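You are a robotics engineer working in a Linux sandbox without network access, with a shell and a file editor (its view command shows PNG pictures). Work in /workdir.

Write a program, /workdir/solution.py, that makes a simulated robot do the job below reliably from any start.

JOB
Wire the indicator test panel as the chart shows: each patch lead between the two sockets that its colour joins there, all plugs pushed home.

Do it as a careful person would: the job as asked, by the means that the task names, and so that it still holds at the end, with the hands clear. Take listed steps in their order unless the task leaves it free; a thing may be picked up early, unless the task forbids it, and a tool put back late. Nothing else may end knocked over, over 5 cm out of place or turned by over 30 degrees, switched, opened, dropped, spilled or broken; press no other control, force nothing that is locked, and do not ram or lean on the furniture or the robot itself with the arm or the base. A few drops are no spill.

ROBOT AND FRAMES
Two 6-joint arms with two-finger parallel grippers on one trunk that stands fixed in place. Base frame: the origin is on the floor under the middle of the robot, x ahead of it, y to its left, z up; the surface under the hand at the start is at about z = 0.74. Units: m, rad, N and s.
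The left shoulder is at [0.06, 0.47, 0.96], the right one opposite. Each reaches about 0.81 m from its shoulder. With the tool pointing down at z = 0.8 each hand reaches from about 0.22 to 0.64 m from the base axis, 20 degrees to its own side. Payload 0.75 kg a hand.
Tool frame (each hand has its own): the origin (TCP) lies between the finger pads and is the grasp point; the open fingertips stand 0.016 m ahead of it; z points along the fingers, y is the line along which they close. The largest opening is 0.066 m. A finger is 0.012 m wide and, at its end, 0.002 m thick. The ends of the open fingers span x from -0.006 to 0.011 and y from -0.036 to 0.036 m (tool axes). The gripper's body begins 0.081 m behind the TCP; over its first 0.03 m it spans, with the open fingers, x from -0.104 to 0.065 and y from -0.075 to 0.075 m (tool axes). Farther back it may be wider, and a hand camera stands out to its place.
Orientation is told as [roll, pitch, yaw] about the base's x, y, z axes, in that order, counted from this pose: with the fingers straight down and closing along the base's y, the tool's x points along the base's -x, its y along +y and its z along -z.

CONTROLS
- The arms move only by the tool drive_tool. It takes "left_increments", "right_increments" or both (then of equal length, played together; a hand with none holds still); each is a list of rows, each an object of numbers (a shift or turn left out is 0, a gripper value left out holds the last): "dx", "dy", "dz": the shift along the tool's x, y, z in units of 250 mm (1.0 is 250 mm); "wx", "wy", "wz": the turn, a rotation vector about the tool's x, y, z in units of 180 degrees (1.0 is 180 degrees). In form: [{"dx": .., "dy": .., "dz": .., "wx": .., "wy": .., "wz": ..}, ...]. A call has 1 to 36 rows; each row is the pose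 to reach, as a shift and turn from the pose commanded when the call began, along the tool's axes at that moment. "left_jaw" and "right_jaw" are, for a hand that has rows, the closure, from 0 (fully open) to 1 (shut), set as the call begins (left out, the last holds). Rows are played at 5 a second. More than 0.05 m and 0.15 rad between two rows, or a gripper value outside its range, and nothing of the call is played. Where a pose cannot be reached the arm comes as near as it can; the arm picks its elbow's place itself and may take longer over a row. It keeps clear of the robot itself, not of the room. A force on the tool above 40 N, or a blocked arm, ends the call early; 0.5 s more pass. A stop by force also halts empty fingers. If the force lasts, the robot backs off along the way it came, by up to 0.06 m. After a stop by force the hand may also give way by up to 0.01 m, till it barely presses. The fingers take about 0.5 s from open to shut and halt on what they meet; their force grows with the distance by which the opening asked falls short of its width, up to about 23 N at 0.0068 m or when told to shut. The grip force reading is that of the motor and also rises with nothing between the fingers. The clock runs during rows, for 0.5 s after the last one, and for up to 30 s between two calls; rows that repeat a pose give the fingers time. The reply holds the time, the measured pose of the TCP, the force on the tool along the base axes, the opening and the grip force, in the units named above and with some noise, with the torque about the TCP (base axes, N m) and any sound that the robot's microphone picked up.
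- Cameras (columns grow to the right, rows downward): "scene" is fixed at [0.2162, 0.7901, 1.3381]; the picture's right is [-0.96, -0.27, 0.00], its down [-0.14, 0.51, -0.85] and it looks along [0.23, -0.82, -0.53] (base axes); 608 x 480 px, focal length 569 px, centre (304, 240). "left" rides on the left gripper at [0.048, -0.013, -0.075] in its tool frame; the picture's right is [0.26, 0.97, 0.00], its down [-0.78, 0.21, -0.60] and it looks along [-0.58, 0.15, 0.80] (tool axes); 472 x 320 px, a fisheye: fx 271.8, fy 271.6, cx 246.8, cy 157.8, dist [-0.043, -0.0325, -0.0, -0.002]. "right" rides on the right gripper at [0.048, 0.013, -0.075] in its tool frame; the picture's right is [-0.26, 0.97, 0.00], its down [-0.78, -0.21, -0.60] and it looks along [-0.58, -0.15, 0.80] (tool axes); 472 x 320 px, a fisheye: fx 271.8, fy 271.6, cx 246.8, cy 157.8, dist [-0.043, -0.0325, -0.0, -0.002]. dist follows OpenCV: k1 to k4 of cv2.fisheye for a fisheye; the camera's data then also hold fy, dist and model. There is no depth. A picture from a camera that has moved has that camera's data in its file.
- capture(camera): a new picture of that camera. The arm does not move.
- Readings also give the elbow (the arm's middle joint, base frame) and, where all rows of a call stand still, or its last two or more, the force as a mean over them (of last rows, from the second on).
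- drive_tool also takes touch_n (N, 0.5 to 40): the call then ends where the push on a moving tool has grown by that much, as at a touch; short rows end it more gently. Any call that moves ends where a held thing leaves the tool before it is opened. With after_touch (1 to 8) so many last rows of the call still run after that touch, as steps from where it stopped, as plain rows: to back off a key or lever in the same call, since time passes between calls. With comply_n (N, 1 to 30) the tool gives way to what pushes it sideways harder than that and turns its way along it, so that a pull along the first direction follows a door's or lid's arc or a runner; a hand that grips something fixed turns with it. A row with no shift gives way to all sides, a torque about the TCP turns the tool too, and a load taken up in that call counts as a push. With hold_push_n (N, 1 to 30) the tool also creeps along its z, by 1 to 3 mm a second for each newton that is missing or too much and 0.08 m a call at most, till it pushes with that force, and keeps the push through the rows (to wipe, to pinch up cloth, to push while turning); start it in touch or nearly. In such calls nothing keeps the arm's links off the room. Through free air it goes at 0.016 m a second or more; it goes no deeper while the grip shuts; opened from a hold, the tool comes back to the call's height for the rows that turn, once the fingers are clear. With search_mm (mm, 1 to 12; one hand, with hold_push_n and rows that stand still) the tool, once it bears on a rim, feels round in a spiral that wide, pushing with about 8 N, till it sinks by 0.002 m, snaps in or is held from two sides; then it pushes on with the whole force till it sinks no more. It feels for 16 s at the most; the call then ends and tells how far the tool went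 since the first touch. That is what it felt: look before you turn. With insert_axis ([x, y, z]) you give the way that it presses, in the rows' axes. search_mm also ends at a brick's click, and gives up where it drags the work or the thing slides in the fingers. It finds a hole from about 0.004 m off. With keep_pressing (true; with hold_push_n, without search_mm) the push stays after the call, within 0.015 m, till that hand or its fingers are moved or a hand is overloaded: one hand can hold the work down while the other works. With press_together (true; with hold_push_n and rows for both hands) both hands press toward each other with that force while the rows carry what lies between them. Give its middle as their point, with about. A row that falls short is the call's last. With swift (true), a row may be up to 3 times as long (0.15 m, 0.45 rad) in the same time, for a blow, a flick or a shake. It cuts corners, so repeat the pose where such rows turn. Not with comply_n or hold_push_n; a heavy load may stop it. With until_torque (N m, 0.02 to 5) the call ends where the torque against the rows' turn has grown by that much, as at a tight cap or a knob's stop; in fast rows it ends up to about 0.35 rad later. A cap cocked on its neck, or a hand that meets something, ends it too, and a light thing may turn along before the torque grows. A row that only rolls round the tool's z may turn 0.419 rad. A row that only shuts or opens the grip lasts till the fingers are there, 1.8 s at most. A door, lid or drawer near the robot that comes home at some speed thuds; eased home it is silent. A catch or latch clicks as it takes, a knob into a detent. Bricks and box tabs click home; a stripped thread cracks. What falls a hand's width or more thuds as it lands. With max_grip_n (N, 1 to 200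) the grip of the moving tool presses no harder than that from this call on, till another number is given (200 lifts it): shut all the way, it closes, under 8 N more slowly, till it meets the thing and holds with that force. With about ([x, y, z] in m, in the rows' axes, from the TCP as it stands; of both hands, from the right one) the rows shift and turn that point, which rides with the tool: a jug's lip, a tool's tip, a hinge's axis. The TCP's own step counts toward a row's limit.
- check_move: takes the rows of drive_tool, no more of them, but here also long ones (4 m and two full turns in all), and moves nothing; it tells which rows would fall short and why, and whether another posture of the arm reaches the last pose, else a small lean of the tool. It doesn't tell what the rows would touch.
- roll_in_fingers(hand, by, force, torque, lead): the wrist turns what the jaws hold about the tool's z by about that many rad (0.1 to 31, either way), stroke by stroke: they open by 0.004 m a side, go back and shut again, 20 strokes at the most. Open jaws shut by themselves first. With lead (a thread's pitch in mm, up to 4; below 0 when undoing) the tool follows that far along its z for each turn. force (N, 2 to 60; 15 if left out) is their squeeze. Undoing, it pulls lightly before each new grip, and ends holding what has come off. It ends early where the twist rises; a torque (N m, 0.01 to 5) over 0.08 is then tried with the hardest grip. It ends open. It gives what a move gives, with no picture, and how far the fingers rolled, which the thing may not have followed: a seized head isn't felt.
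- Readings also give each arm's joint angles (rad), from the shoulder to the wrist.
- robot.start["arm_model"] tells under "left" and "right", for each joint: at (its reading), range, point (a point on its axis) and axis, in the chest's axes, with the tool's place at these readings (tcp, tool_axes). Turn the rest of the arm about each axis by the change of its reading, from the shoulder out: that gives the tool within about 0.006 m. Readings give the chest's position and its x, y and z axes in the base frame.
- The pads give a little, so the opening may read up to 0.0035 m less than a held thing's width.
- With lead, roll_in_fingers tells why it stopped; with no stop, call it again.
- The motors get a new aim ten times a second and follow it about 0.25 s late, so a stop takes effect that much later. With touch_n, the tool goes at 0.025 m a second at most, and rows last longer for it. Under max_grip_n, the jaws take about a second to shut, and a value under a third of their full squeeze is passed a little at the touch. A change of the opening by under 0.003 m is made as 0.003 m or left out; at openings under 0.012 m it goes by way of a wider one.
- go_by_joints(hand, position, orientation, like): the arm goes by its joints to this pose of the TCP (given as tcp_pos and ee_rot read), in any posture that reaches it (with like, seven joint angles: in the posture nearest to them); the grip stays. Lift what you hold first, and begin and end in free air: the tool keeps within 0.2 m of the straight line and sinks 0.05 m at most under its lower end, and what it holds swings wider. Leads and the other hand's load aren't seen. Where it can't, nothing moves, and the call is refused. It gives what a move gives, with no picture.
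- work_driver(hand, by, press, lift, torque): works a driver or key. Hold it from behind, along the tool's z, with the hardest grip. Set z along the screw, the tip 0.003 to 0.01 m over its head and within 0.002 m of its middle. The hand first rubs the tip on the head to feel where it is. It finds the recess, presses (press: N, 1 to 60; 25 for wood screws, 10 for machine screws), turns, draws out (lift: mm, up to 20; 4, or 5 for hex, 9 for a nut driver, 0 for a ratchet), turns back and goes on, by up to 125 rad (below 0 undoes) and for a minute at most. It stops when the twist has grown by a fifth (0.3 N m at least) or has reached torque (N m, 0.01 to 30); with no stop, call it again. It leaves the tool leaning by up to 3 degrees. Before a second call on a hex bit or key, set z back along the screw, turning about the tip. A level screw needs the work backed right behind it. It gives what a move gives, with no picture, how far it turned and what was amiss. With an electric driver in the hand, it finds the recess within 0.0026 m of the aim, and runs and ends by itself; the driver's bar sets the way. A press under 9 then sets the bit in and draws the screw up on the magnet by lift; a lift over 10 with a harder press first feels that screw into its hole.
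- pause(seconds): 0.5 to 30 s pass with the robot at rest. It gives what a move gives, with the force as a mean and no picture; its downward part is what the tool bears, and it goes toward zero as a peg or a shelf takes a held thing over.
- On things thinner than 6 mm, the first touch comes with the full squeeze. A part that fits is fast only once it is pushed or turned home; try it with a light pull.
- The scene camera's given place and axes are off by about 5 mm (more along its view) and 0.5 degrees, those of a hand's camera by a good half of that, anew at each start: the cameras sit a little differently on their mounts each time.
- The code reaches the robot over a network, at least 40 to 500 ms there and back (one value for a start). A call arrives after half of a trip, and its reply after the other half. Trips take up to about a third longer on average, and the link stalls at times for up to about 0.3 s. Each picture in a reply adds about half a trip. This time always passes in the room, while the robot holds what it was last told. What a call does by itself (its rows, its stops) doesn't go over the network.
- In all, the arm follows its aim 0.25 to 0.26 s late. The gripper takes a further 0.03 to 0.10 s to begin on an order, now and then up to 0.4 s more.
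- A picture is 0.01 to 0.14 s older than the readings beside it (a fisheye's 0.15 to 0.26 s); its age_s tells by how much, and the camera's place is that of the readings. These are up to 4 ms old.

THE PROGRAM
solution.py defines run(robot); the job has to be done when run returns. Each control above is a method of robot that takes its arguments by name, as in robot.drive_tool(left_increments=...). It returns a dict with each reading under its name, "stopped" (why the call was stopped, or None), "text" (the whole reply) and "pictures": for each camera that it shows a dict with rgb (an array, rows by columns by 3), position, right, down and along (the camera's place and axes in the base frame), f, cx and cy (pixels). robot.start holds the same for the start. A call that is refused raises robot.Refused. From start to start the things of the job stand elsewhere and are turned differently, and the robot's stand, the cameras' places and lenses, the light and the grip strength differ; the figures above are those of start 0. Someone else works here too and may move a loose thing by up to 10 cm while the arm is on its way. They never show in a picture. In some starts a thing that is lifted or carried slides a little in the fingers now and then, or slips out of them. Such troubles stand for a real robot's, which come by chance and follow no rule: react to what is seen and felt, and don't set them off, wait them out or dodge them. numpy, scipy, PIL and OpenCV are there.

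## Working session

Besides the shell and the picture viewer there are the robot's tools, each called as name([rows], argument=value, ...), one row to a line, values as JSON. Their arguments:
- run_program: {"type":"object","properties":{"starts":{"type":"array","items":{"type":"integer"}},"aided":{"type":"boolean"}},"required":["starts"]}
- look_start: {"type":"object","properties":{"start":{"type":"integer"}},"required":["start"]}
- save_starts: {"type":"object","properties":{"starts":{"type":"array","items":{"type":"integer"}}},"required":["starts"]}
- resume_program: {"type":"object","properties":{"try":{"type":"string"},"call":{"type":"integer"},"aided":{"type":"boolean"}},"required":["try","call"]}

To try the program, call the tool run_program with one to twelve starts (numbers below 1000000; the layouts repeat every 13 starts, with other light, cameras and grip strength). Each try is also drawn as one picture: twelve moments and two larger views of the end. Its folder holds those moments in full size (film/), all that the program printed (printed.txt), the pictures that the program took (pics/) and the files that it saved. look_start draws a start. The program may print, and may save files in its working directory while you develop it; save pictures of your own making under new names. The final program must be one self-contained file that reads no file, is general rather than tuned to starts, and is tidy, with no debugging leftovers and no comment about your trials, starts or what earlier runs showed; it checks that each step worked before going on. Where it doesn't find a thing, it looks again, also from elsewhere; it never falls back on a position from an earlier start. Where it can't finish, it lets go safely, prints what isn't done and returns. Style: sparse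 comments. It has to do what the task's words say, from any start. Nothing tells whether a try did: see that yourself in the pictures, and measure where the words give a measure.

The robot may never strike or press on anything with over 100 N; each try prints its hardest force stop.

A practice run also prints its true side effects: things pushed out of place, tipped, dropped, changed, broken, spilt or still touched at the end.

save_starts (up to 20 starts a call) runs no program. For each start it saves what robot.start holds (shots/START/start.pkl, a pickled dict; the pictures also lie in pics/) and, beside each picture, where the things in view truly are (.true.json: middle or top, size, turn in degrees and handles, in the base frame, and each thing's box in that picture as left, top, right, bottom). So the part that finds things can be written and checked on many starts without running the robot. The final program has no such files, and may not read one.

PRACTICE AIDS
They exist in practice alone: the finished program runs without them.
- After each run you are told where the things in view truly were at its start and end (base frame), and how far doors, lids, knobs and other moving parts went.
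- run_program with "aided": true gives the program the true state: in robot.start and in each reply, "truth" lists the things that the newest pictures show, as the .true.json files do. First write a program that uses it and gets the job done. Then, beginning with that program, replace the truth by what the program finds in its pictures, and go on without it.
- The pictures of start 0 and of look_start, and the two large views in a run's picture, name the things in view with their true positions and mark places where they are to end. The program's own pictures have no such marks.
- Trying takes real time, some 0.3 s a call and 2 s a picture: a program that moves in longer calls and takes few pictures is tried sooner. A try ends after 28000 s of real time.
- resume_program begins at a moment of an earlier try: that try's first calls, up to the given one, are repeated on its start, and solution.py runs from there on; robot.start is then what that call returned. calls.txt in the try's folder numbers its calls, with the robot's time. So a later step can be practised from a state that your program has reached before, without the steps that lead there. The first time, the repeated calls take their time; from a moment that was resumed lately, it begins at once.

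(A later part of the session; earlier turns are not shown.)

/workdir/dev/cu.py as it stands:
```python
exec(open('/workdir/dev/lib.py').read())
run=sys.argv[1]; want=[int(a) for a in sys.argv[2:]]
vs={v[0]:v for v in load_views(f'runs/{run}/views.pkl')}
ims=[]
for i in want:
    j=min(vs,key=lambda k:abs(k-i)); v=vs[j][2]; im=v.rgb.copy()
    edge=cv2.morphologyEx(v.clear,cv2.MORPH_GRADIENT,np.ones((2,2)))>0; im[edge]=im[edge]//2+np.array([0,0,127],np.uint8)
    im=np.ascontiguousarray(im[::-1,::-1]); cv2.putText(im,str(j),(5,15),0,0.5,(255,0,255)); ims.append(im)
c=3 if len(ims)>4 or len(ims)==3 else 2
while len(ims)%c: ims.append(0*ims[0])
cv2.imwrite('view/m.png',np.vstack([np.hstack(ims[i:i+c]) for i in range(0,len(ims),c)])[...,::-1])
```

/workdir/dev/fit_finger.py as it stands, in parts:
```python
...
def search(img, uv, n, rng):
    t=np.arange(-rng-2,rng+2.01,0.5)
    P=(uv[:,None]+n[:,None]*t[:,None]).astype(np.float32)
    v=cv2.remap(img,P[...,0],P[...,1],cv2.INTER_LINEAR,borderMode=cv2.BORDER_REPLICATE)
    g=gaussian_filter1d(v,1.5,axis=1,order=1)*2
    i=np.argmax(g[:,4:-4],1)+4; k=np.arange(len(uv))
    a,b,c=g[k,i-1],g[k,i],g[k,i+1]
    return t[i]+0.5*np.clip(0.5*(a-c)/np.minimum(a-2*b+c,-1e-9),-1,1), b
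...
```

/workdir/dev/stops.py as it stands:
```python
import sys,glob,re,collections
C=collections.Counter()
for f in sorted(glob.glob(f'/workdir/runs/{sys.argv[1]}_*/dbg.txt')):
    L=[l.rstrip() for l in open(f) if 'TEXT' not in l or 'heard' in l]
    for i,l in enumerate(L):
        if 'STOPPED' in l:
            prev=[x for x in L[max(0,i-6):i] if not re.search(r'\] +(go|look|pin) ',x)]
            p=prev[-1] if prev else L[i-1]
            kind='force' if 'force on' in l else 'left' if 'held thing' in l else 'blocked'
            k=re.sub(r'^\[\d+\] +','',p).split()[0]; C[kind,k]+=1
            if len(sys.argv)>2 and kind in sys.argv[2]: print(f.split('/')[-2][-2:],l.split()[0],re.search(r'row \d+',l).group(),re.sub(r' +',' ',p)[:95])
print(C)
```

```bash
cd /workdir; sed -n '/^\[289\]/,/^\[303\]/p' runs/013_start30/dbg.txt | cut -c1-190; echo; sed -n '/^\[610\]/,/^\[617\]/p' runs/013_start30/dbg.txt | cut -c1-190; echo; grep -n -B7 "at 56 N" runs/013_start35/dbg.txt | cut -c1-190; python3 dev/stops.py 013 force,blocked | grep -v " press "
```

```text
[289]   go l [ -29.4 -102.7   50.2] err [0.2 0.4 0.5] [0.1 0.3 0.3] F [-15.9  13.4   2.2] w 0.0115
[289]   feed 0.0 3 depth 0.0857 off [0.6 0.4] TRUE [-24.1 -99.1  40. ] 1 90
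[290]   go l [ -26.7 -103.    50. ] err [-2.3  0.3  0.7] [0.3 0.8 0.5] F [-21.6  19.9   5.8] w 0.0115
[290]   feed 2.5 3 depth 0.1506 off [0.3 0.1] TRUE [-24.1 -99.1  40. ] 2 90
[291]   go l [ -26.7 -103.2   49.9] err [-2.2  0.3  0.6] [0.2 0.9 0.4] F [-10.1   7.2   6.8] w 0.0115
[291]   feed 5.0 3 depth 0.2867 off [ 0.1 -0.1] TRUE [-24.1 -99.1  40. ] 2 90
[292]   go l [ -26.5 -103.2   50. ] err [2.3 0.4 0.6] [-0.2 -0.2  0.4] F [-6.1  2.7  1.2] w 0.0115
[292]   feed 5.0 3 depth 5.1319 off [0.1 0.6] TRUE [-19.1 -99.1  40. ] 1 91
[293]   go l [ -21.7 -103.3   49.7] err [0.2 0.5 0.7] [-0.2 -0.2  0.4] F [-21.6  16.5   2.1] w 0.0115
[293]   feed 5.0 3 depth 7.9144 off [0.1 0.3] TRUE [-16.1 -99.1  40. ] 1 91
[294]   go l [ -18.9 -103.3   49.5] err [-2.1  0.5  0.9] [0.  0.3 0.3] F [-28.5  22.1   5.8] w 0.0115
[294]   feed 7.5 3 depth 8.3171 off [0.1 0.2] TRUE [-16.1 -99.1  40. ] 1 91
[295] STOPPED stopped in row 3 (left hand): the force on the tool passed its limit at 40 N (the readings are from after the stop); the commanded pose is now the measured one
[295] MISHAP the left arm stopped: stopped in row 3 (left hand): the force on the tool passed its limit at 40 N (the readings are from after the stop); the commanded pose is now the measured
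[296]   go l [ -73.2 -102.9   50.9] err [ 1.4  1.  -4. ] [ 0.2  0.1 -0. ] F [ 12.7 -14.1  -5.3] w 0.0115
[297]   go l [-159.4 -125.    70.7] err [ 0.8  2.4 -5.5] [0.1 0.3 0.2] F [-8.3 18.4  1.7] w 0.0115
[298]   go l [-159.4 -125.    38.7] err [-0.1 -1.6  1.6] [ 0.  -0.2 -0.2] F [ 3.2 -3.1  4.3] w 0.0115
[299]   held tip [-130.1 -126.3   29.5] mid [-158.1 -126.4   29.6] yp [ 0.2 -0.1] x [-0.2 -0.   0.4] 1.0 32 1.2 TRUE [-154.1 -119.1   29. ] -1 91
[300]   go l [-159.4 -125.    18.7] err [-0.3 -1.7  0.9] [-0.1 -0.2 -0.2] F [ 2.6 -4.6  3.8] w 0.0115
[302]   go l [-160.4 -126.1  120. ] err [-2.3 -1.5  0.8] [-0.1  0.1  0.2] F [ 0.   0.  -5.3] w 0.0216
[304]   go l [-65.8 -82.6 105.6] err [ 0.1 -0.5  4.8] [ 0.1 -0.1  0.3] F [-11.3  12.5   0.9] w 0.0357
[306]   go l [-35.8 -92.9  77.4] err [-0.1  1.3  1.1] [-0.1 -0.1 -0.3] F [-5.7  4.6  3.3] w 0.0357
[307]   socket 5 gap 1.0277 [0. 0.] [-0. -0.] 0.04 2 TRUE [ -10.1 -243.1   40. ] 0 90
[308]   go l [-40.8 -89.5  86.8] err [ 1.2 -0.6 -1.2] [-0.  -0.1 -0.2] F [ 14.1 -13.   -4.8] w 0.0357
[309]   go l [-70.  -78.1 120. ] err [ 2.1 -1.   0.2] [-0.3  0.  -0.1] F [ 13.  -11.9  -2.7] w 0.0357
[311]   go l [-190.  270.  170.] err [ 2.2 -0.2  1.3] [-0.1 -0.6  0.2] F [-10.7   2.7  -2.4] w 0.0655
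[313]   go l [-190.  160.  170.] err [ 0.4 -0.2  0.6] [-0.2 -0.  -0.3] F [-9.6  7.3 -2.7] w 0.0655
[315]   go l [-190.   50.  170.] err [ 1.4  1.6 -1. ] [ 0.1  0.3 -0.1] F [-9.2  9.9 -1.8] w 0.0655
[317]   go l [-190.  -60.  170.] err [-1.6 -0.2 -1.5] [-0.1 -0.  -0.1] F [-12.1  14.8  -3.6] w 0.0655
[320]   go r [-190. -280.  170.] err [-0.4  0.7 -1.9] [ 0.   0.2 -0. ] F [-7.9 -8.2 -0.5] w 0.0655
[322]   go r [-190. -170.  170.] err [-0.5 -0.1 -2.4] [-0.2  0.1 -0.1] F [-10.2 -13.2  -2.5] w 0.0655
[324] seen red [-115.8   59.1] -15 55 0.021 {'b': 0.52} TRUE [-113.1   66.9    6. ] -15 90
[324] seen red [-104.   107.3] -21 55 0.013 {} TRUE [-101.1  114.9    6. ] -21 90
[324] seen yellow [-143.  -196.9] 0 55 0.013 {} TRUE [-140.1 -189.1    7. ] 0 90
[324] seen yellow [-149.5   22.9] 36 55 0.009 {'b': 0.24} TRUE [-146.1   30.9    7. ] 36 90
[324] seen green [-157.6 -116. ] 10 55 0.009 {'b': 0.83} TRUE [-155.1 -109.1    6. ] 10 90
[324] seen black [-212.6 -170.3] -55 55 0.013 {} TRUE [-209.1 -162.1    7. ] -55 88
[324] spots [ -8 -27]2.0 [-16 -23]0.0 [-16 -15]0.0 [-16 -15]0.1 [-16  -9]0.1 [-16  -5]0.0 [-16  -3]0.0 [-20   3]0.3 [-17  10]0.1 [-16  19]0.0 [-16  26]0.0 [-16  27]0.0
[324] PLAN 17.2179 y[-15 -20]>4 y[-15   2]>1 r[-11  11]>0 b[-21 -17]>6 r[-12   6]>2 g[-16 -12]>5
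[324] MOVE left yellow [-145.5 -196.9] > 4 [-14.5 -38.5] tilt/lean [ 25. -16.  -0.] 0.013 False
[325]   go l [-145.9 -176.9   76.2] err [-0.2 -2.4 -0.6] [0.  0.2 0.4] F [-9.3 16.4  2.6] w 0.0357
[326]   lying [-142.7 -196.2    6.5] [-0.6  0.1] 1.0 53 TRUE [-140.1 -189.1    7. ] 0 90
[327]   go l [-145.5 -183.9   49.2] err [-0.2 -0.   0.4] [-0.  -0.   0.1] F [-2.2  4.8  2.3] w 0.0357
[328]   lying [-142.7 -196.     6.4] [-0.6  0.1] 1.0 55 TRUE [-140.1 -189.1    7. ] 0 90
[329]   go l [-145.6 -187.1   37.2] err [-0.5  0.2  0.8] [ 0.1 -0.2  0. ] F [-6.9 13.3  3.8] w 0.0357
[330]   lying [-142.8 -196.2    6.5] [-0.4  0.3] 1.0 55 TRUE [-140.1 -189.1    7. ] 0 90
[331]   go l [-145.7 -191.9   21.2] err [ 0.8  1.1 -0.3] [ 0.  -0.  -0.1] F [-9.7 18.1  4.4] w 0.0216
[332]   go l [-145.7 -192.2   20.2] err [0.9 1.1 0.5] [ 0.1 -0.1 -0. ] F [-8.9 19.8  8. ] w 0.0218
[333]   lying [-142.6 -196.1    6.5] [-0.5  0.2] 1.0 55 TRUE [-140.1 -189.1    7. ] 0 90
[333]   before grip [ 5.8 -0.5 13.3]
[334]   grip 0.0115
[335]   go l [-145.4 -186.1   41.2] err [-1.6  0.4 -1.1] [-0.2  0.   0.4] F [  9.  -18.3  -6. ] w 0.0115
[336]   held tip [-117.2 -190.3   26.2] mid [-145.2 -190.1   26. ] yp [-0.3  0.3] x [ 0.3 -0.1  0.6] 1.0 34 1.1 TRUE [-142.1 -182.1   26. ] 0 90
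[336]   pin 6 1.0 -2.4987
[336]   measured [-118.2 -190.1   26. ] yp [-0.4 -1.7] x [ 0.5 -0.1  0.5] 0.8461 1.0 True
[337]   go l [-145.4 -176.9   73.2] err [-0.  -1.9  0.7] [-0.5 -0.1 -0.1] F [  9.3 -17.7  -4.5] w 0.0115
[338]   go l [-102.7  -38.4   75.4] err [ 1.9 -3.1  3.5] [-0.7 -0.2 -0.1] F [  9.7 -12.1  -4.6] w 0.0115
[339]   go l [-102.7  -38.4   53.4] err [ 3.1 -1.9  3.1] [-0.3 -0.3 -0.1] F [-1.8  3.3  2.4] w 0.0115
[340]   held tip [-71.6 -41.   42.6] mid [-99.6 -40.9  42.8] yp [-0.3 -0.6] x [ 0.  -0.1  0.1] 1.0 34 0.6 TRUE [-95.1 -33.1  42. ] 0 90
[340]   pin 0 0.0 0.0
[340]   measured [-71.6 -41.   42.6] yp [-0.3 -0.6] x [ 1.   0.1 -0.8] 2.2852 1.0 False
[341]   go l [-64.  -38.3  53.4] err [-0.8  1.6 -0.1] [0.  0.1 0.2] F [-10.6  11.8   1.4] w 0.0115
[342]   held tip [-35.6 -37.4  39.7] mid [-63.6 -37.4  39.7] yp [-0.  -0.1] x [ 0.  -0.1 -0. ] 0.94 32 0.6 TRUE [-59.1 -29.1  39. ] 0 91
[343]   go l [-47.  -38.2  53.5] err [-0.5 -0.  -0.8] [0.1 0.1 0.1] F [-12.7  12.1   2.3] w 0.0115
[344]   held tip [-18.2 -38.6  39.4] mid [-46.2 -38.7  39.5] yp [ 0.1 -0.2] x [ 0.  -0.1 -0. ] 0.91 31 0.6 TRUE [-41.1 -31.1  39. ] 1 91
[345]   go l [-38.  -38.2  53.5] err [-0.5 -0.4 -0.4] [0.2 0.1 0.1] F [-12.9  13.    1.1] w 0.0115
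[346]   held tip [ -9.1 -39.1  39.6] mid [-37.1 -39.1  39.7] yp [ 0.1 -0.2] x [ 0.  -0.2  0.1] 0.97 33 0.6 TRUE [-32.1 -31.1  38. ] 1 91
[347]   go l [-33.  -38.2  53.3] err [-0.3  0.7 -0.2] [0.2 0.3 0.1] F [-12.8  12.9   1.7] w 0.0115
[348]   held tip [ -4.2 -37.7  39.7] mid [-32.2 -37.9  39.8] yp [ 0.3 -0.3] x [-0.  -0.1  0.1] 0.91 31 0.5 TRUE [-27.1 -30.1  39. ] 1 91
[349]   go l [-31.  -38.3  53.3] err [-0.   0.8 -0.1] [0.1 0.3 0.1] F [-13.3  13.9   1.5] w 0.0115
[350]   held tip [ -2.1 -38.   40. ] mid [-30.1 -38.   40.1] yp [ 0.1 -0.2] x [-0.1 -0.1  0.1] 0.97 33 0.6 TRUE [-25.1 -30.1  39. ] 1 91
[351]   go l [-28.5 -38.2  53.4] err [-1.8  0.  -0.3] [0.1 0.4 0.2] F [-14.5  13.9   1.3] w 0.0115
[351]   feed 2.5 3 depth -1.547 off [ 0.2 -0.5] TRUE [-25.1 -30.1  38. ] 1 91
[352]   go l [-28.  -38.3  53.6] err [-1.8 -0.2 -0.5] [ 0.1  0.2 -0.1] F [-7.1  1.7  5.3] w 0.0115
[352]   feed 5.0 3 depth -0.8985 off [-0.3 -0.3] TRUE [-24.1 -31.1  39. ] 1 91
[353]   go l [-27.3 -38.2  53.8] err [-2.5 -0.3 -0.7] [ 0.1  0.2 -0.1] F [-14.4   9.1   3.4] w 0.0115
[353]   feed 7.5 3 depth -0.8986 off [-0.3 -0.3] TRUE [-24.1 -31.1  39. ] 1 91
[354]   feed 5.0 2 depth 2.3494 off [-0.1  2.1] TRUE [-21.1 -31.1  40. ] 0 89
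[355]   go l [-24.1 -38.   52.9] err [-1.6 -0.3  2.2] [-0.1 -0.1 -0.3] F [-18.1  13.3   4. ] w 0.0115
[355]   feed 7.5 2 depth 3.2684 off [-0.2  1.8] TRUE [-20.1 -31.1  40. ] -1 89
[356]   go l [-23.2 -37.9  52. ] err [ 0.4 -0.3  3.1] [-0.1 -0.3 -0.1] F [-20.4  14.1   2.8] w 0.0115
[356]   feed 7.5 2 depth 6.1893 off [-0.   1.9] TRUE [-17.1 -31.1  40. ] 0 89
[357]   go l [-20.2 -37.8  51.9] err [-0.6 -0.4  2.9] [-0.1 -0.2  0.1] F [-24.2  16.4   5. ] w 0.0115
[357]   feed 7.5 2 depth 8.1321 off [0.  1.6] TRUE [-15.1 -31.1  40. ] 0 89
[358]   go l [-18.3 -37.8  51.9] err [-1.8 -0.7  2.9] [ 0.  -0.   0.1] F [-25.6  17.5   6.3] w 0.0115
[358]   feed 10.0 2 depth 8.8551 off [-0.3  1.5] TRUE [-14.1 -31.1  40. ] 0 89
[359]   go l [-17.6 -37.7  51.9] err [-1.9 -0.8  2.9] [0.1 0.1 0.1] F [-17.3   7.8   5.6] w 0.0115
[359]   feed 12.5 2 depth 9.4011 off [-0.2  1.4] TRUE [-14.1 -31.1  40. ] 1 90
[360]   go l [-17.  -37.6  51.9] err [-2.1 -0.9  2.9] [ 0.2  0.1 -0.3] F [-18.6   6.5   5.2] w 0.0115
[360]   feed 15.0 2 depth 9.7776 off [-0.3  1.4] TRUE [-14.1 -31.1  40. ] 0 90
[361]   go l [-19.1 -38.4  54.8] err [-0.2 -0.2 -0.1] [-0.   0.   0.1] F [-9.8  7.1  3.8] w 0.0115
[362]   held tip [ 10.  -38.8  41.1] mid [-18.  -39.   41.2] yp [ 0.5 -0.2] x [ 0.1 -0.1 -0.1] 0.97 33 0.7 TRUE [-14.1 -31.1  40. ] 1 90
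[364]   socket 4 gap 4.6199 [-0.1  0.1] [0.5 0.8] 0.96 53 TRUE [-14.1 -31.1  40. ] 1 90
[365]   go l [-52.4 -38.5  49.8] err [-0.2 -0.1  0.4] [ 0.1 -0.1 -0. ] F [ 13.3 -13.1  -3.7] w 0.0216
[367]   go l [-47.4 -38.5  49.8] err [-0.7  0.2 -1.4] [ 0.1 -0.1 -0.1] F [-13.2  13.7   2. ] w 0.0216
[369]   go l [-44.4 -38.5  49.8] err [-0.7  0.3  0.2] [ 0.2 -0.1  0. ] F [-12.9  12.8   2.1] w 0.0216
[372] STOPPED stopped in row 1 (left hand): the held thing left the tool; the commanded pose is now the measured one
[372] MISHAP the left arm stopped: stopped in row 1 (left hand): the held thing left the tool; the commanded pose is now the measured one
[374]   go l [-70.  -39.1 120. ] err [ 0.3 -0.9 -3.1] [ 0.1  0.2 -0.1] F [ 12.7 -13.5  -2.4] w 0.0216
[376]   go l [-65.8 -38.5 109.8] err [ 1.8  0.8 -0.3] [-0.3 -0.1  0. ] F [-12.   14.1   0.4] w 0.0357
[378]   go l [-35.8 -38.5  79.8] err [ 0.3 -0.1  0.6] [ 0.1  0.  -0.2] F [-15.3  13.9  -0.1] w 0.0357
[379]   socket 4 gap 4.5344 [-0.  0.] [0.5 0.6] 0.95 52 TRUE [-13.1 -31.1  40. ] 1 90
[380]   go l [-52.3 -38.5  49.8] err [ 1.  -0.1  2.1] [ 0.   0.  -0.3] F [ 13.1 -13.3  -3.9] w 0.0216
[382]   go l [-47.3 -38.5  49.8] err [-1.9  0.2 -1.2] [-0.   0.2  0.3] F [-13.2  13.2   1.4] w 0.0216
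[384]   go l [-44.3 -38.5  49.8] err [-0.7  0.2 -0.4] [0.1 0.1 0.4] F [-13.2  13.1   2.7] w 0.0216
[387]   go l [-40.3 -38.5  49.8] err [-4.6 -0.8 -0.7] [0.3 0.5 0.4] F [-14.6   7.6   6. ] w 0.0059
[388]   press 8 miss [9.2 0.8 0.7] F [-15.3   7.5  -0.2] 0.0059 TRUE [-13.1 -31.1  40. ] 2 91
[389]   press 11 miss [8.9 1.1 0.6] F [-4.4 -5.5  3.6] 0.0059 TRUE [-13.1 -31.1  40. ] 2 91
[390]   press 14 miss [8.8 1.2 0.4] F [-14.4  -0.1   1. ] 0.0061 TRUE [-13.1 -31.1  40. ] 2 90
[391]   press 17 miss [8.6 1.1 0.4] F [-11.9  -3.2   0.4] 0.0061 TRUE [-13.1 -31.1  40. ] 2 90
[392]   press 20 miss [8.5 1.  0.2] F [-12.5  -3.5  -0.3] 0.0061 TRUE [-13.1 -31.1  40. ] 2 90
[393]   press 23 miss [ 4.5 -0.4 -1.4] F [-22.6   7.7  -4. ] 0.0088 TRUE [-11.1 -31.1  40. ] 0 89
[394] STOPPED stopped in row 3 (left hand): the force on the tool passed its limit at 40 N (the readings are from after the stop); the commanded pose is now the measured one
[396]   go l [-70.  -38.3 120. ] err [ 0.9  1.1 -3.3] [-0.2 -0.4 -0.2] F [ 13.  -11.9  -2.9] w 0.0216
[398]   go l [-276.4  241.   198.4] err [-0.2  1.   6.4] [-0.5 -1.2 -0.2] F [-0.1  0.5 -7.3] w 0.0216
[400]   go l [-190.  270.  170.] err [-1.8  1.7  1.6] [ 0.1 -0.5  0.1] F [-9.1  1.7 -2.3] w 0.0659
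[402]   go l [-190.  160.  170.] err [ 0.2 -1.2 -2.8] [ 0.1  0.4 -0.4] F [-8.5  5.9 -1.7] w 0.0659
[404]   go l [-190.   50.  170.] err [0.6 1.8 0.9] [-0.  -0.3  0.2] F [-9.6  9.9 -1.3] w 0.0659
[406]   go l [-190.  -60.  170.] err [-2.1 -0.8 -0.4] [-0.1  0.   0. ] F [-10.6  15.3  -2.8] w 0.0659
[409]   go r [-190. -280.  170.] err [-0.1  0.6  1.6] [ 0.1 -0.2 -0. ] F [-8.4 -8.4 -1. ] w 0.0655
[411]   go r [-190. -170.  170.] err [1.1 1.2 0.2] [0.1 0.3 0.1] F [-10.  -14.4  -2.4] w 0.0655
[413] seen red [-115.8   59.2] -14 55 0.013 {'b': 1.0} TRUE [-113.1   66.9    6. ] -14 90
[413] seen red [-104.1  107.3] -21 55 0.013 {} TRUE [-101.1  114.9    6. ] -21 90
[413] seen yellow [-139.2   34.7] 38 55 0.017 {'b': 0.26} TRUE [-136.1   42.9    6. ] 39 90
[413] seen green [-109.3  -75. ] 31 50 0.017 {'y': 1.0, 'b': 0.13} TRUE [-107.1  -67.1    7. ] 31 90
[413] seen black [-161.9 -145.9] -67 55 0.013 {} TRUE [-159.1 -138.1    7. ] -67 89
[413] spots [ -8 -27]1.6 [-16 -20]0.0 [-16 -19]0.0 [-11 -13]0.3 [ -8 -11]0.6 [-16  -5]0.0 [-16  -4]0.0 [-20   4]0.3 [-17  10]0.1 [-16  19]0.0 [-16  26]0.0 [-16  27]0.0
[413] PLAN 13.8393 r[-11  11]>0 b[-16 -14]>6 r[-12   6]>2 y[-14   3]>1 g[-11  -8]>5
[413] MOVE left red [-106.4  108.2] > 0 [-14.5 251.5] tilt/lean [15. -0. -0.] 0.013 False
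[414]   go l [-105.   107.6   73.5] err [ 4.2 -2.7  0.9] [ 0.1 -0.1 -0.1] F [ 4.3 -1.5  3.5] w 0.0359
[415]   lying [-103.5  107.1    6.5] [-21.1   0.1] 1.0 55 TRUE [-101.1  114.9    6. ] -21 90
[416]   go l [-104.4  107.5   46.5] err [-0.2 -0.3  1.3] [-0.1 -0.1  0.2] F [ 3.4 -2.5  3.6] w 0.0359
[417]   lying [-103.2  107.3    6.5] [-21.2   0.1] 1.0 55 TRUE [-101.1  114.9    6. ] -21 90
[418]   go l [-104.1  107.7   34.5] err [ 0.   0.7 -0.8] [ 0.  -0.1  0.1] F [-1.3 -0.7  2.9] w 0.0359
[419]   lying [-103.4  107.6    6.5] [-21.3   0.1] 1.0 55 TRUE [-101.1  114.9    6. ] -21 90
[420]   go l [-104.3  108.    18.5] err [-1.7  2.3 -1. ] [0.1 0.5 0.1] F [-0.5  0.3  4. ] w 0.0221
[421]   go l [-104.3  108.    17.5] err [-1.6  1.4 -0.9] [0.4 0.  0. ] F [-5.8  5.9 12.4] w 0.0225
[422]   lying [-102.9  108.     6.5] [-21.7   0.1] 0.96 53 TRUE [-101.1  114.9    6. ] -21 90
[422]   before grip [ 0.9 -1.5 10.1]
[423]   grip 0.0115
[424]   go l [-103.8  108.4   38.5] err [-1.3 -0.8  0.5] [-0.2  0.2  0. ] F [-1.5  0.8 -6.4] w 0.0113
[425]   held tip [-77.8  96.5  28.5] mid [-103.8  107.    28.4] yp [-22.1   0.3] x [-0.3 -0.1 -0.2] 1.0 34 0.5 TRUE [-100.1  113.9   28. ] -22 90
[425]   pin 6 0.8 -3.0678
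[425]   measured [-78.7  96.9  28.3] yp [-21.7  -2.3] x [-0.1 -0.1 -0.3] 0.6198 1.0 True
[426]   go l [-103.8  108.4   70.5] err [-1.8 -0.4 -1.3] [ 0.   0.2 -0.1] F [-2.5  1.1 -6.4] w 0.0113
[427]   go l [-103.5  251.7   71.6] err [ 0.2 -0.6  1.9] [-0.2 -0.2 -0.1] F [11.1 -3.  -4.6] w 0.0113
[428]   go l [-103.5  251.7   49.6] err [1.6 0.9 0.4] [ 0.1 -0.2  0.1] F [2.8 0.1 4.5] w 0.0113
[429]   held tip [-71.4 251.4  40.4] mid [-99.4 251.3  41.2] yp [ 0.2 -1.7] x [-0.1 -0.   0.1] 1.0 32 0.5 TRUE [-96.1 258.9  40. ] 0 91
[429]   pin 7 0.4 -1.6866
[429]   measured [-71.4 251.4  40.5] yp [ 0.1 -1.4] x [ 0.5  0.1 -0.6] 2.3141 1.0 True
[430]   go l [-64.7 251.8  49.4] err [-1.   0.4 -0.2] [-0.1  0.3 -0.1] F [-9.6  2.2  2. ] w 0.0113
[431]   held tip [-37.1 251.3  39.6] mid [-65.1 251.4  39.4] yp [-0.1  0.3] x [0. 0. 0.] 1.0 32 0.4 TRUE [-60.1 258.9  38. ] 0 92
[432]   go l [-47.7 251.8  49.4] err [ 0.1 -1.  -0.6] [ 0.2  0.  -0. ] F [-10.6   2.5   1.5] w 0.0113
[433]   held tip [-17.9 250.1  39.5] mid [-45.9 250.   39.4] yp [0.1 0.1] x [ 0.   0.1 -0. ] 0.94 31 0.4 TRUE [-41.1 257.9  38. ] 0 91
< truncated lines 155-923 >
... TRUE [-66.1 -33.1   8. ] -94 81
[1266]   go r [ -40.8 -183.5   89.8] err [ 1.2  1.1 -6.7] [-0.   0.1  0. ] F [ 8.7  8.7 -4. ] w 0.0355
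[1267]   go r [ -65.8 -251.5  109.8] err [ 2.5  2.2 -2.3] [ 0.3 -0.1  0.1] F [10.5 10.3 -2.3] w 0.0355
[1269]   go r [ -35.8 -251.5   79.8] err [-1.7 -1.7 -1.1] [0.1 0.1 0.1] F [-9.6 -9.1  2.1] w 0.0355
[1270]   socket 7 gap 0.7537 [0.2 0.2] [-0.   1.3] 1.0 55 TRUE [ -10.1 -243.1   40. ] 0 90
[1271]   go r [ -40.8 -251.5   89.8] err [1.4 0.  0. ] [0. 0. 0.] F [-0.9 -1.5 -5.3] w 0.0355
[1272]   go r [ -70.  -251.5  124.8] err [1.5 0.3 1.8] [-0.  -0.1  0.3] F [10.6 10.3 -3.6] w 0.0355
[1274]   go l [-190.  270.  170.] err [ 2.5  1.  -0.1] [-0.3 -0.5  0.2] F [-10.4   0.5  -2. ] w 0.0659
[1276]   go l [-190.  160.  170.] err [ 0.2 -1.4  3. ] [ 0.1 -0.2 -0.5] F [-9.1  7.1 -1.9] w 0.0659
[1278]   go l [-190.   50.  170.] err [0.3 1.2 0.7] [ 0.4  0.3 -0. ] F [-10.2   8.7  -1.8] w 0.0659
[1280]   go l [-190.  -60.  170.] err [-1.7 -0.1 -5.5] [0.  0.4 0. ] F [-11.4  15.   -2. ] w 0.0659
[1283]   go r [-190. -280.  170.] err [-0.   0.8  0.9] [ 0.1 -0.6  0.4] F [-9.9 -8.1 -1.4] w 0.0655
[1285]   go r [-190. -170.  170.] err [1.9 0.4 1.3] [-0.4  0.1  0.3] F [ -9.4 -13.5  -2. ] w 0.0655
[1287] seen black [ -6.3 100.2] -21 31 0.009 {'r': 0.32, 'y': 0.8, 'b': 0.07} TRUE [-9.1 46.9 40. ] -1 90
[1288]   go l [-110.  380.  130.] err [0.2 1.  1.1] [ 0.1 -0.4  0.3] F [-12.   -2.4  -1. ] w 0.0659
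[1289]   look l False corr [-0.7 -0.2 -0.4] [-0.1 -0.1  0.1] sd [2. 2. 2.] None
[1290]   go l [-240.  380.  150.] err [4.  0.3 6.4] [-0.  -1.6 -0.1] F [10.5  0.  -3.2] w 0.0659
[1292]   go l [-110.  300.  130.] err [-1.7 -1.9 -0.7] [-0.   0.5 -0.2] F [-10.2   1.4   0.7] w 0.0659
[1294]   go l [-240.  300.  150.] err [3.7 0.1 0.6] [-0.1 -0.3  0. ] F [10.2 -1.2 -2.9] w 0.0659
[1296]   go l [-110.  210.  130.] err [-2.8  0.3 -4. ] [-0.   0.6 -0.1] F [-11.1   4.1   0.6] w 0.0659
[1298]   go l [-240.  210.  150.] err [-0.1 -0.3  2.6] [-0.  -0.6 -0.1] F [ 9.5 -4.  -2.6] w 0.0659
[1300]   go l [-110.  110.  130.] err [1.1 1.  0.6] [-0.1  0.2  0.2] F [-12.4   7.6   0.1] w 0.0659
[1302]   go l [-240.  110.  150.] err [ 0.6  0.2 -3.4] [ 0.4  0.1 -0.2] F [ 9.5 -6.4 -3.3] w 0.0659
[1303]   look l False corr [-0.2  0.4  0.2] [-0.   0.1  0. ] sd [1.8 1.8 1.8] None
[1304]   go l [-110.    0.  130.] err [-1.4  1.5 -1.1] [0.2 0.3 0.1] F [-14.8  13.3  -1.9] w 0.0659
[1306]   go l [-240.    0.  150.] err [-0.4 -0.2 -4.1] [ 0.2  0.  -0.4] F [ 10.8 -12.   -1.6] w 0.0659
[1309]   go r [-110. -380.  130.] err [-3.6 -0.3 -0.2] [ 0.1  0.1 -0.4] F [-11.   -4.3  -0.1] w 0.0655
[1310]   look r False corr [ 0.  -0.   0.1] [ 0.   0.1 -0. ] sd [2.  2.  1.9] None
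[1311]   go r [-240. -380.  150.] err [1.8 1.9 4.1] [ 0.5 -1.2  0.2] F [ 8.3  5.1 -2.9] w 0.0655
[1312]   look r False corr [ 0. -0.  0.] [ 0.  0. -0.] sd [2.2 2.1 2.1] None
[1313]   go r [-110. -310.  130.] err [ 0.6 -1.7  0.9] [ 0.   0.1 -0.2] F [-2.1 -1.8  2.1] w 0.0655
[1315]   go r [-240. -310.  150.] err [-0.2 -0.5 -2.6] [-0.1  0.2 -0.2] F [ 9.1  7.2 -3.5] w 0.0655
[1316]   look r False corr [-0.   0.   0.5] [ 0.1  0.  -0. ] sd [2.  1.9 1.9] None
[1317]   go r [-110. -220.  130.] err [ 0.6 -0.9  0.7] [-0.2  0.3  0.2] F [-14.1 -12.7  -0.9] w 0.0655
[1319]   go r [-240. -220.  150.] err [-0.7 -2.1 -4.2] [-0.2  0.  -0. ] F [ 9.5 10.3 -1.6] w 0.0655
[1320]   look r False corr [ 0.1 -0.1  0.4] [-0.   0.2 -0. ] sd [1.8 1.9 1.8] None
[1321]   go r [-240. -110.  150.] err [-0.7 -0.7  1.1] [-0.1  0.   0.3] F [-13.  -19.7  -0.2] w 0.0655
[1322]   look r False corr [ 0.  -0.   0.1] [-0.   0.1 -0. ] sd [2.  2.1 2. ] None
[1323] seen black [-68.8 -40. ] -37 49 0.013 {'b': 0.57} TRUE [-66.1 -33.1   8. ] -94 81
[1323] spots [-16 -26]0.0 [-16 -20]0.0 [-16 -20]0.0 [-16 -11]0.0 [-16  -9]0.0 [-16  -8]0.0 [-16   0]0.0 [-16   6]0.0 [-16  10]0.0 [-16  19]0.0 [-16  26]0.0 [-16  27]0.0
[1323] PLAN 10.0744 b[-7 -4]>[-16  -8] .[-16  -8]>6
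[1323] MOVE left black [-70.7 -38.5] > None [-160.  -75.] tilt/lean [20. -0. -0.] 0.013 False
[1324]   go l [-70.3 -38.8  73.7] err [ 2.1 -1.2  3. ] [-0.3  0.3  0.4] F [ 3.4 -3.3  3.7] w 0.0359
[1325]   lying [-67.2 -40.3   6.8] [-35.5  -1.1] 0.48 26 TRUE [-66.1 -33.1   8. ] -94 81
[1326]   go l [-68.8 -39.1  46.7] err [-1.8 -0.7 -1.4] [ 0.2 -0.2  0.1] F [ 1.6 -0.9  3.6] w 0.0359
[1327]   lying [-66.5 -40.2   6.1] [-36.4   1.5] 0.44 24 TRUE [-66.1 -33.1   8. ] -91 82
[1327] MISHAP the black plug isn't where it was seen
[1328]   go l [-70.  -40.2 120. ] err [-2.   1.2 -4. ] [0.1 0.2 0.2] F [-2.2  1.1 -6. ] w 0.0359
[1330]   go l [-190.  270.  170.] err [-2.  -0.3 -0.2] [-0.3 -0.3  0.3] F [-9.6  2.1 -2.2] w 0.0659
[1332]   go l [-190.  160.  170.] err [-0.5 -1.  -1.3] [ 0.2  0.2 -0.1] F [-9.3  6.6 -1.8] w 0.0659
[1334]   go l [-190.   50.  170.] err [ 2.3  1.1 -0.1] [0.  0.1 0.1] F [-9.3  9.4 -2.7] w 0.0659
[1336]   go l [-190.  -60.  170.] err [-0.5  1.9 -0. ] [ 0.2 -0.  -0.1] F [-11.9  15.2  -3.1] w 0.0659
[1339]   go r [-190. -280.  170.] err [0.2 0.3 0.3] [ 0.5 -0.1 -0.1] F [-8.8 -7.9 -1.5] w 0.0655
[1341]   go r [-190. -170.  170.] err [-1.6  0.4 -3.2] [-0.4  0.2 -0.1] F [ -9.9 -13.3  -1.4] w 0.0655
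[1343] seen black [ -8.4 102.9] -16 33 0.009 {'r': 0.51, 'y': 0.84, 'b': 0.41} TRUE [-9.1 46.9 40. ] -1 90
[1343] spots [-16 -26]0.0 [-16 -20]0.0 [-16 -15]0.0 [-16 -11]0.0 [-16  -9]0.0 [-16  -7]0.0 [-16   0]0.0 [-16   6]0.0 [-16  10]0.0 [-16  19]0.0 [-16  26]0.0 [-16  27]0.0
[1343] PLAN 100 
[1344]   go l [-65.8 251.5 109.8] err [ 0.3 -1.4  1.3] [ 0.1 -0.  -0.3] F [-11.1   3.2   2.1] w 0.0359
[1346]   go l [-35.8 251.5  79.8] err [ 0.1 -0.6 -1.7] [-0.4  0.2  0.4] F [-10.4   1.6   2.7] w 0.0359
[1347]   socket 0 gap -0.4072 [-0.2  0.2] [-0.3  1.2] 0.98 54 TRUE [ -9.1 258.9  40. ] 0 90
[1348]   go l [-40.8 251.5  89.8] err [2.4 0.2 0.9] [-0.  -0.4  0.2] F [11.3 -3.1 -5.3] w 0.0359
[1349]   go l [-65.8 183.5 109.8] err [0.1 1.3 2.7] [ 0.4 -0.5  0.2] F [-1.4  3.  -6. ] w 0.0359
[1351]   go l [-35.8 183.5  79.8] err [-0.7 -0.7  1.3] [-0.4 -0.   0.2] F [-9.6  3.5  2.3] w 0.0359
[1352]   socket 1 gap 2.9227 [-0.2  0.1] [0.7 0.6] 0.93 51 TRUE [-12.1 190.9  40. ] 1 90
[1353]   go l [-50.7 183.5  49.8] err [2.4 1.3 1.9] [-0.1 -0.3 -0.1] F [ 3.5 -0.9  4.3] w 0.0218
[1355]   go l [-45.7 183.5  49.8] err [ 0.1 -0.5 -0.9] [ 0.1 -0.1  0.2] F [-10.4   6.2   2.1] w 0.0218
[1357]   go l [-42.7 183.5  49.8] err [-0.6 -2.4 -0.2] [ 0.2 -0.1 -0.2] F [-11.1   4.7   2.2] w 0.0218
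[1360]   go l [-38.7 183.5  49.8] err [-3.3 -1.  -0.2] [-0.1  0.3 -0.2] F [-16.8   3.4   3.5] w 0.0071
[1361]   press 8 miss [4.8 1.  0.5] F [-14.8   2.9   1. ] 0.0073 TRUE [-12.1 190.9  40. ] 1 91
[1362]   press 11 miss [4.5 1.  0.6] F [-22.6   4.8   1.2] 0.0076 TRUE [-12.1 190.9  40. ] 1 91
[1363]   press 14 miss [3.7 0.9 0.5] F [-27.3   5.5   0.4] 0.0076 TRUE [-12.1 190.9  40. ] 2 91
[1364]   press 17 miss [2.9 1.  0.6] F [-23.5   2.6   0.9] 0.0076 TRUE [-11.1 190.9  40. ] 1 91
[1365]   press 20 miss [2.8 1.  0.6] F [-25.4   1.6   2. ] 0.0076 TRUE [-11.1 190.9  40. ] 1 91
[1366]   press 23 miss [2.7 0.9 0.7] F [-35.1   6.   -0.7] 0.0076 TRUE [-11.1 190.9  40. ] 1 91
[1367]   press 26 miss [2.7 1.  0.6] F [-34.5   3.8  -1.2] 0.0078 TRUE [-11.1 190.9  40. ] 1 91
[1368] STOPPED stopped in row 5 (left hand): the force on the tool passed its limit at 40 N (the readings are from after the stop); the commanded pose is now the measured one
[1370]   go l [-70.  182.9 120. ] err [ 1.3 -0.5 -1.3] [-0.1 -0.2  0. ] F [ 9.9 -4.1 -3.8] w 0.0218
[1372]   go l [-65.8 106.5 109.8] err [ 0.3 -0.3 -0.8] [-0.1  0.4 -0. ] F [-8.7  6.7  1.3] w 0.0357
[1374]   go l [-35.8 106.5  79.8] err [ 0.3  0.5 -0.6] [ 0.3 -0.   0.1] F [-9.9  5.5  2.1] w 0.0357
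[1375]   socket 2 gap 2.9461 [-0.1  0.1] [-0.  1.] 1.0 55 TRUE [-11.1 114.9  39. ] 0 92
[1376]   go l [-50.7 106.5  49.8] err [ 1.5 -0.9  1.3] [-0.1 -0.4 -0.1] F [ 4.1 -1.6  3.4] w 0.0218
[1378]   go l [-45.7 106.5  49.8] err [-0.7  0.1 -1. ] [-0.1  0.1 -0. ] F [-10.    6.3   2.1] w 0.0218
[1380]   go l [-42.7 106.5  49.8] err [-0.7 -0.5 -0.8] [-0.2 -0.   0.1] F [-11.7   6.    2.4] w 0.0218
[1382] STOPPED stopped in row 3 (left hand): the held thing left the tool; the commanded pose is now the measured one
[1384]   go l [-70.  105.9 120. ] err [ 0.3 -0.6 -3.8] [-0.2  0.2 -0.2] F [10.8 -6.6 -4.7] w 0.0216
[1386]   go l [-65.8  38.5 109.8] err [-1.   0.8 -1.8] [ 0.1 -0.1  0. ] F [-9.5 10.   0. ] w 0.0357
[1388]   go l [-35.8  38.5  79.8] err [1.1 0.5 1.5] [-0.1  0.1  0. ] F [-11.3   8.3   2.4] w 0.0357
[1389]   socket 3 gap 0.5748 [0.2 0. ] [-1.4 -0.1] 0.65 36 TRUE [-9.1 46.9 40. ] -1 90
[1390]   go l [-40.8  38.5  89.8] err [ 0.8 -0.6 -0.8] [ 0.1  0.2 -0.4] F [12.9 -8.7 -4.1] w 0.0357
[1391]   go l [-65.8 -38.5 109.8] err [-1.5  1.   1.7] [-0.   0.2 -0. ] F [-10.   11.7   0.6] w 0.0357
[1393]   go l [-35.8 -38.5  79.8] err [-0.9 -1.8 -0.8] [-0.2  0.  -0.1] F [-14.3  12.8   1.4] w 0.0357
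[1394]   socket 4 gap 0.1061 [0.  0.1] [-0.2  0.6] 0.93 51 TRUE [ -9.1 -30.1  40. ] 0 90
[1395]   go l [-40.8 -38.5  89.8] err [ 0.1  0.4 -7.3] [ 0.6  0.2 -0.2] F [ 14.2 -14.1  -4. ] w 0.0357
[1396]   go l [-65.8 -82.6 105.6] err [-0.7  1.4 -7.8] [ 0.6  0.4 -0.1] F [ 11.  -11.1  -3.3] w 0.0357
[1398]   go l [-35.8 -92.9  77.4] err [-1.3 -0.7 -1.9] [0.2 0.5 0.1] F [-14.2  13.    1.4] w 0.0357
[1399]   socket 5 gap -0.236 [0.  0.2] [-0.8  1.2] 1.0 55 TRUE [ -9.1 -98.1  40. ] 0 90
[1400]   go l [-40.8 -89.5  86.8] err [ 1.3 -2.  -0.2] [-0.   0.  -0.1] F [ 13.9 -14.5  -3.3] w 0.0357
[1401]   go l [-70.  -79.5 120. ] err [ 3.  -1.1  2.2] [ 0.1 -0.2  0. ] F [ 13.1 -12.6  -1.6] w 0.0357
[1403]   go r [ -65.8 -183.5  109.8] err [-0.6  0.8 -2.1] [-0.3  0.4 -0.3] F [ -9.8 -11.7   0.7] w 0.0355
[1405]   go r [ -35.8 -183.5   79.8] err [-1.7  0.9 -0.5] [ 0.3  0.  -0.2] F [-12.6 -12.3   2. ] w 0.0355
[1406]   socket 6 gap -2.7572 [0.  0.1] [-0.1  0. ] 0.22 12 TRUE [-66.1 -33.1   8. ] -95 80
[1407]   go r [ -40.8 -183.5   89.8] err [2.8 1.3 1.2] [ 0.3 -0.4  0.2] F [ 9.1  8.2 -4.3] w 0.0355
[1408]   go r [ -65.8 -251.5  109.8] err [1.6 0.3 3.9] [ 0.1 -0.4 -0.1] F [11.1 10.7 -2.6] w 0.0355
[1410]   go r [ -35.8 -251.5   79.8] err [-0.7 -0.8  1. ] [ 0.2 -0.  -0.1] F [-10.7  -8.4   2.1] w 0.0355
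[1411]   socket 7 gap 0.7482 [0.2 0.2] [-0.2  1.3] 1.0 55 TRUE [ -10.1 -243.1   40. ] 0 90
[1412]   go r [ -40.8 -251.5   89.8] err [ 1.4  0.5 -1. ] [-0.   0.1  0.4] F [10.9  8.8 -4.5] w 0.0355
[1413]   go r [ -70.  -251.   123.8] err [ 2.4  1.  -0.2] [-0.  -0.1  0.3] F [10.7  9.  -2.4] w 0.0355
[1414] END [1, 2, 6] {0: np.float64(-0.4), 1: np.float64(2.9), 2: np.float64(2.9), 3: np.float64(0.6), 4: np.float64(0.1), 5: np.float64(-0.2), 7: np.float64(0.7)}
[1415]   go l [-190.  270.  170.] err [0.5 1.1 2.1] [ 0.1 -0.7 -0.1] F [-8.7  2.4 -2.2] w 0.0655
[1417]   go l [-190.  160.  170.] err [ 0.5  0.4 -1.5] [-0.2  0.2 -0.2] F [-8.7  6.5 -1.9] w 0.0655
[1419]   go l [-190.   50.  170.] err [-1.7 -0.8 -0.3] [ 0.1 -0.3 -0. ] F [-10.1   9.9  -1.8] w 0.0655
[1421]   go l [-190.  -60.  170.] err [ 1.8  1.5 -2.5] [0.1 0.  0. ] F [-12.2  15.1  -3.1] w 0.0655
[1424]   go r [-190. -280.  170.] err [1.9 1.6 2.5] [ 0.3 -0.8  0.1] F [-8.5 -8.8 -1.5] w 0.0655
[1426]   go r [-190. -170.  170.] err [ 0.4  0.2 -0.7] [-0.  0.  0.] F [-10.7 -13.1  -1.4] w 0.0655

[610]   go l [ -21.7 -101.2   51.7] err [-1.9 -1.6 -1.9] [ 0.1  0.1 -0.4] F [-14.8   9.8   0.2] w 0.0115
[610]   feed 7.5 1 depth 3.9615 off [-0.3 -0.4] TRUE [-20.1 -99.1  39. ] 1 93
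[611]   go l [ -21.2 -101.2   51.7] err [-1.5 -1.4 -1.8] [ 0.   0.1 -0.4] F [-18.4  12.2   0.5] w 0.0115
[611]   feed 10.0 1 depth 4.9255 off [-0.1 -0.3] TRUE [-19.1 -99.1  39. ] 1 93
[612]   go l [ -20.2 -101.2   51.7] err [ 1.  -1.3 -1.2] [-0.1  0.1 -0.1] F [-25.6  16.4   0.8] w 0.0115
[612]   feed 10.0 1 depth 8.4223 off [0.1 0.3] TRUE [-16.1 -99.1  39. ] 1 92
[613]   go l [ -16.7 -101.2   51.6] err [-2.  -1.4 -1. ] [0.1 0.5 0. ] F [-30.8  19.8   1.9] w 0.0115
[613]   feed 12.5 1 depth 8.8839 off [0.1 0.1] TRUE [-15.1 -99.1  39. ] 1 91
[614] STOPPED stopped in row 3 (left hand): the force on the tool passed its limit at 40 N (the readings are from after the stop); the commanded pose is now the measured one
[614] MISHAP the left arm stopped: stopped in row 3 (left hand): the force on the tool passed its limit at 40 N (the readings are from after the stop); the commanded pose is now the measured
[615]   go l [ -71.5 -102.6   50.6] err [ 1.3  2.2 -5.1] [ 0.3  0.2 -0.1] F [ 14.4 -13.7  -5.3] w 0.0115
[616]   go l [-144.4  -90.    70.7] err [ 1.6  0.2 -4.2] [-0.  -0.2  0.2] F [  9.8 -14.   -4.5] w 0.0115
[617]   go l [-144.4  -90.    38.7] err [-1.5  3.  -3.7] [ 0.8  0.4 -0.3] F [-2.8  5.2  2.9] w 0.0115

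927-[944]   lying [-322.5 -328.     6.4] [-91.2   0. ] 0.64 14 TRUE [ -13.9 -175.5   40. ] 0 91
928-[944]   before grip [40.5 11.5 96.5]
929-[945]   grip 0.0
930-[945] MISHAP the fingers didn't close on the black plug alone
931-[947]   go r [-325.9 -336.5  146.9] err [ 71.5 101.8  13. ] [  3.8 -16.9  18.1] F [-3.4 -9.3 -0.6] w 0.022
932-[947] REFUSED go_by_joints it found no way there; nothing moved
933-[948]   go r [-233.9 -287.5  160. ] err [ -5.5 150.9 -42.5] [ 1.1 -7.6 12.9] F [-0.7  1.2 -6.2] w 0.022
934:[949] STOPPED stopped in row 8 (right hand): the force on the tool passed its limit at 56 N (the readings are from after the stop); the commanded pose is now the measured one
26 [611] row 9 [610] held tip [-109.9 -147.4 32.1] mid [-137.9 -146.8 31.7] yp [-1.3 0.8] x [ 0.6 -0.1 0.2] 0.
30 [295] row 3 [294] feed 7.5 3 depth 8.3171 off [0.1 0.2] TRUE [-16.1 -99.1 40. ] 1 91
30 [614] row 3 [613] feed 12.5 1 depth 8.8839 off [0.1 0.1] TRUE [-15.1 -99.1 39. ] 1 91
30 [680] row 3 [679] feed 10.0 1 depth 6.9304 off [0.2 0.2] TRUE [-17.1 -99.1 39. ] 2 92
30 [847] row 3 [844] measured [-109.8 -74.6 26. ] yp [-102.3 -2.5] x [ 0.1 0.1 -0.7] 2.1752 0.89 True
31 [879] row 1 [878] before grip [ 8.6 3.8 16.5]
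33 [442] row 2 [440] measured [-32.2 49.2 14.5] yp [34.8 -7.8] x [-0.1 -0.1 1.9] 0.3443 0.97 True
33 [444] row 3 [442] MISHAP the left arm stopped: stopped in row 2 (left hand): the force on the tool passed i
35 [949] row 8 [947] REFUSED go_by_joints it found no way there; nothing moved
35 [1121] row 4 [1120] look r False corr [-0. 0. 0.] [0. 0. 0.] sd [3.1 2.1 2.3] None
36 [353] row 10 [351] measured [-87. 78.7 27.3] yp [34.2 -4.2] x [0.5 0. 0.5] 0.3583 0.88 True
36 [520] row 4 [519] lying [-23.9 12.7 6.8] [33.3 0.2] 1.0 48 TRUE [-23.5 14.9 6. ] 33 90
36 [751] row 3 [742] socket 4 gap 1.3734 [0. 0.1] [0.2 0.6] 0.85 47 TRUE [-12.5 -37.1 40. ] 1 90
Counter({('force', 'press'): 35, ('left', 'socket'): 9, ('left', 'press'): 4, ('force', 'feed'): 3, ('force', 'measured'): 2, ('blocked', 'held'): 1, ('left', 'measured'): 1, ('blocked', 'measured'): 1, ('force', 'before'): 1, ('force', 'MISHAP'): 1, ('force', 'REFUSED'): 1, ('force', 'look'): 1, ('left', 'TEXT'): 1, ('left', 'before'): 1, ('force', 'lying'): 1, ('force', 'socket'): 1})
```

```bash
cd /workdir; cat > dev/rng.py <<'E'
import sys,re
run=sys.argv[1]; a,b=int(sys.argv[2]),int(sys.argv[3]); pat=sys.argv[4] if len(sys.argv)>4 else '.'
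n=0
for l in open(f'/workdir/runs/{run}/dbg.txt'):
    m=re.match(r'\[(\d+)\]',l)
    if m and a<=int(m.group(1))<=b and re.search(pat,l) and n<60:
        n+=1; print(re.sub(r' +',' ',l.rstrip()).replace('[ ','[').replace(' (the readings are from after the stop); the commanded pose is now the measured one','')[:150])
E
python3 dev/rng.py 013_start33 439 445 'go|STOP'; echo; python3 dev/rng.py 013_start36 350 354 'go|STOP'; echo;  python3 dev/rng.py 013_start36 517 521 'go|STOP|lying'; grep -h MOVE runs/013_start33/dbg.txt | sed -n 7p; grep -h MOVE runs/013_start36/dbg.txt | sed -n '6p;10p'; python3 dev/cu.py 013_start33 440 >/dev/null; cp view/m.png view/a.png;  python3 dev/cu.py 013_start36 351 519; python3 -c "
import cv2,numpy as np
cv2.imwrite('/workdir/view/m.png',np.hstack([cv2.imread('/workdir/view/a.png')[:,:472],cv2.imread('/workdir/view/m.png')]))"
```

```text
[439] go l [-50.9 35.3 38.7] err [-0.3 1.7 -7.6] [0.7 0.4 0.4] F [-0.7 0.5 -5.8] w 0.0113
[441] go l [-50.9 35.3 70.7] err [-2.6 3.5 -20.5] [0.9 1.1 -0.2] F [22.1 -21.6 -15.4] w 0.0115
[442] STOPPED stopped in row 2 (left hand): the force on the tool passed its limit at 40 N
[443] go l [-66.5 39.1 50.8] err [8.3 1.7 0.1] [-0.2 -0.8 0.4] F [25.1 -19.7 -9.3] w 0.0115
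[444] STOPPED stopped in row 3 (left hand): the force on the tool passed its limit at 40 N

[350] go l [-116.4 59.8 38.7] err [0.4 -0.2 0.2] [-0.2 -0. 0.4] F [7.6 -7.4 -6.7] w 0.0116
[352] go l [-116.4 59.8 70.7] err [-0.8 0.8 -0.8] [-0. 0. 0.] F [-1. 2.2 -6.4] w 0.0116
[353] STOPPED stopped in row 10 (left hand): the force on the tool passed its limit at 40 N
[354] go l [-109.7 216. 84.3] err [0.6 -1.2 0. ] [-0.3 -0.1 -0. ] F [1.7 -1.9 -3.7] w 0.0116

[517] lying [-23.5 13. 6.4] [33.1 -0. ] 1.0 34 TRUE [-23.5 14.9 6. ] 33 90
[518] go l [-25. 19.1 48.1] err [-0.2 -3.1 12.5] [-0.3 -0.6 0.1] F [-24.9 20.3 13.7] w 0.0381
[519] lying [-23.9 12.7 6.8] [33.3 0.2] 1.0 48 TRUE [-23.5 14.9 6. ] 33 90
[520] STOPPED stopped in row 4 (left hand): the force on the tool passed its limit at 40 N
[521] go l [-70. 17.6 120. ] err [0.1 0.2 0.7] [0.3 0.3 0.1] F [15.9 -15.5 -1.3] w 0.0388
[428] MOVE left red [-56.6  33.8] > 2 [-14.5 106.5] tilt/lean [20. -0. -0.] 0.009 False
[339] MOVE left red [-115.    68.2] > 0 [-14.5 251.5] tilt/lean [20. -0. -0.] 0.021 False
[515] MOVE left red [-25.8  11.3] > 2 [-14.5 106.5] tilt/lean [20. -8. -0.] 0.009 False
```

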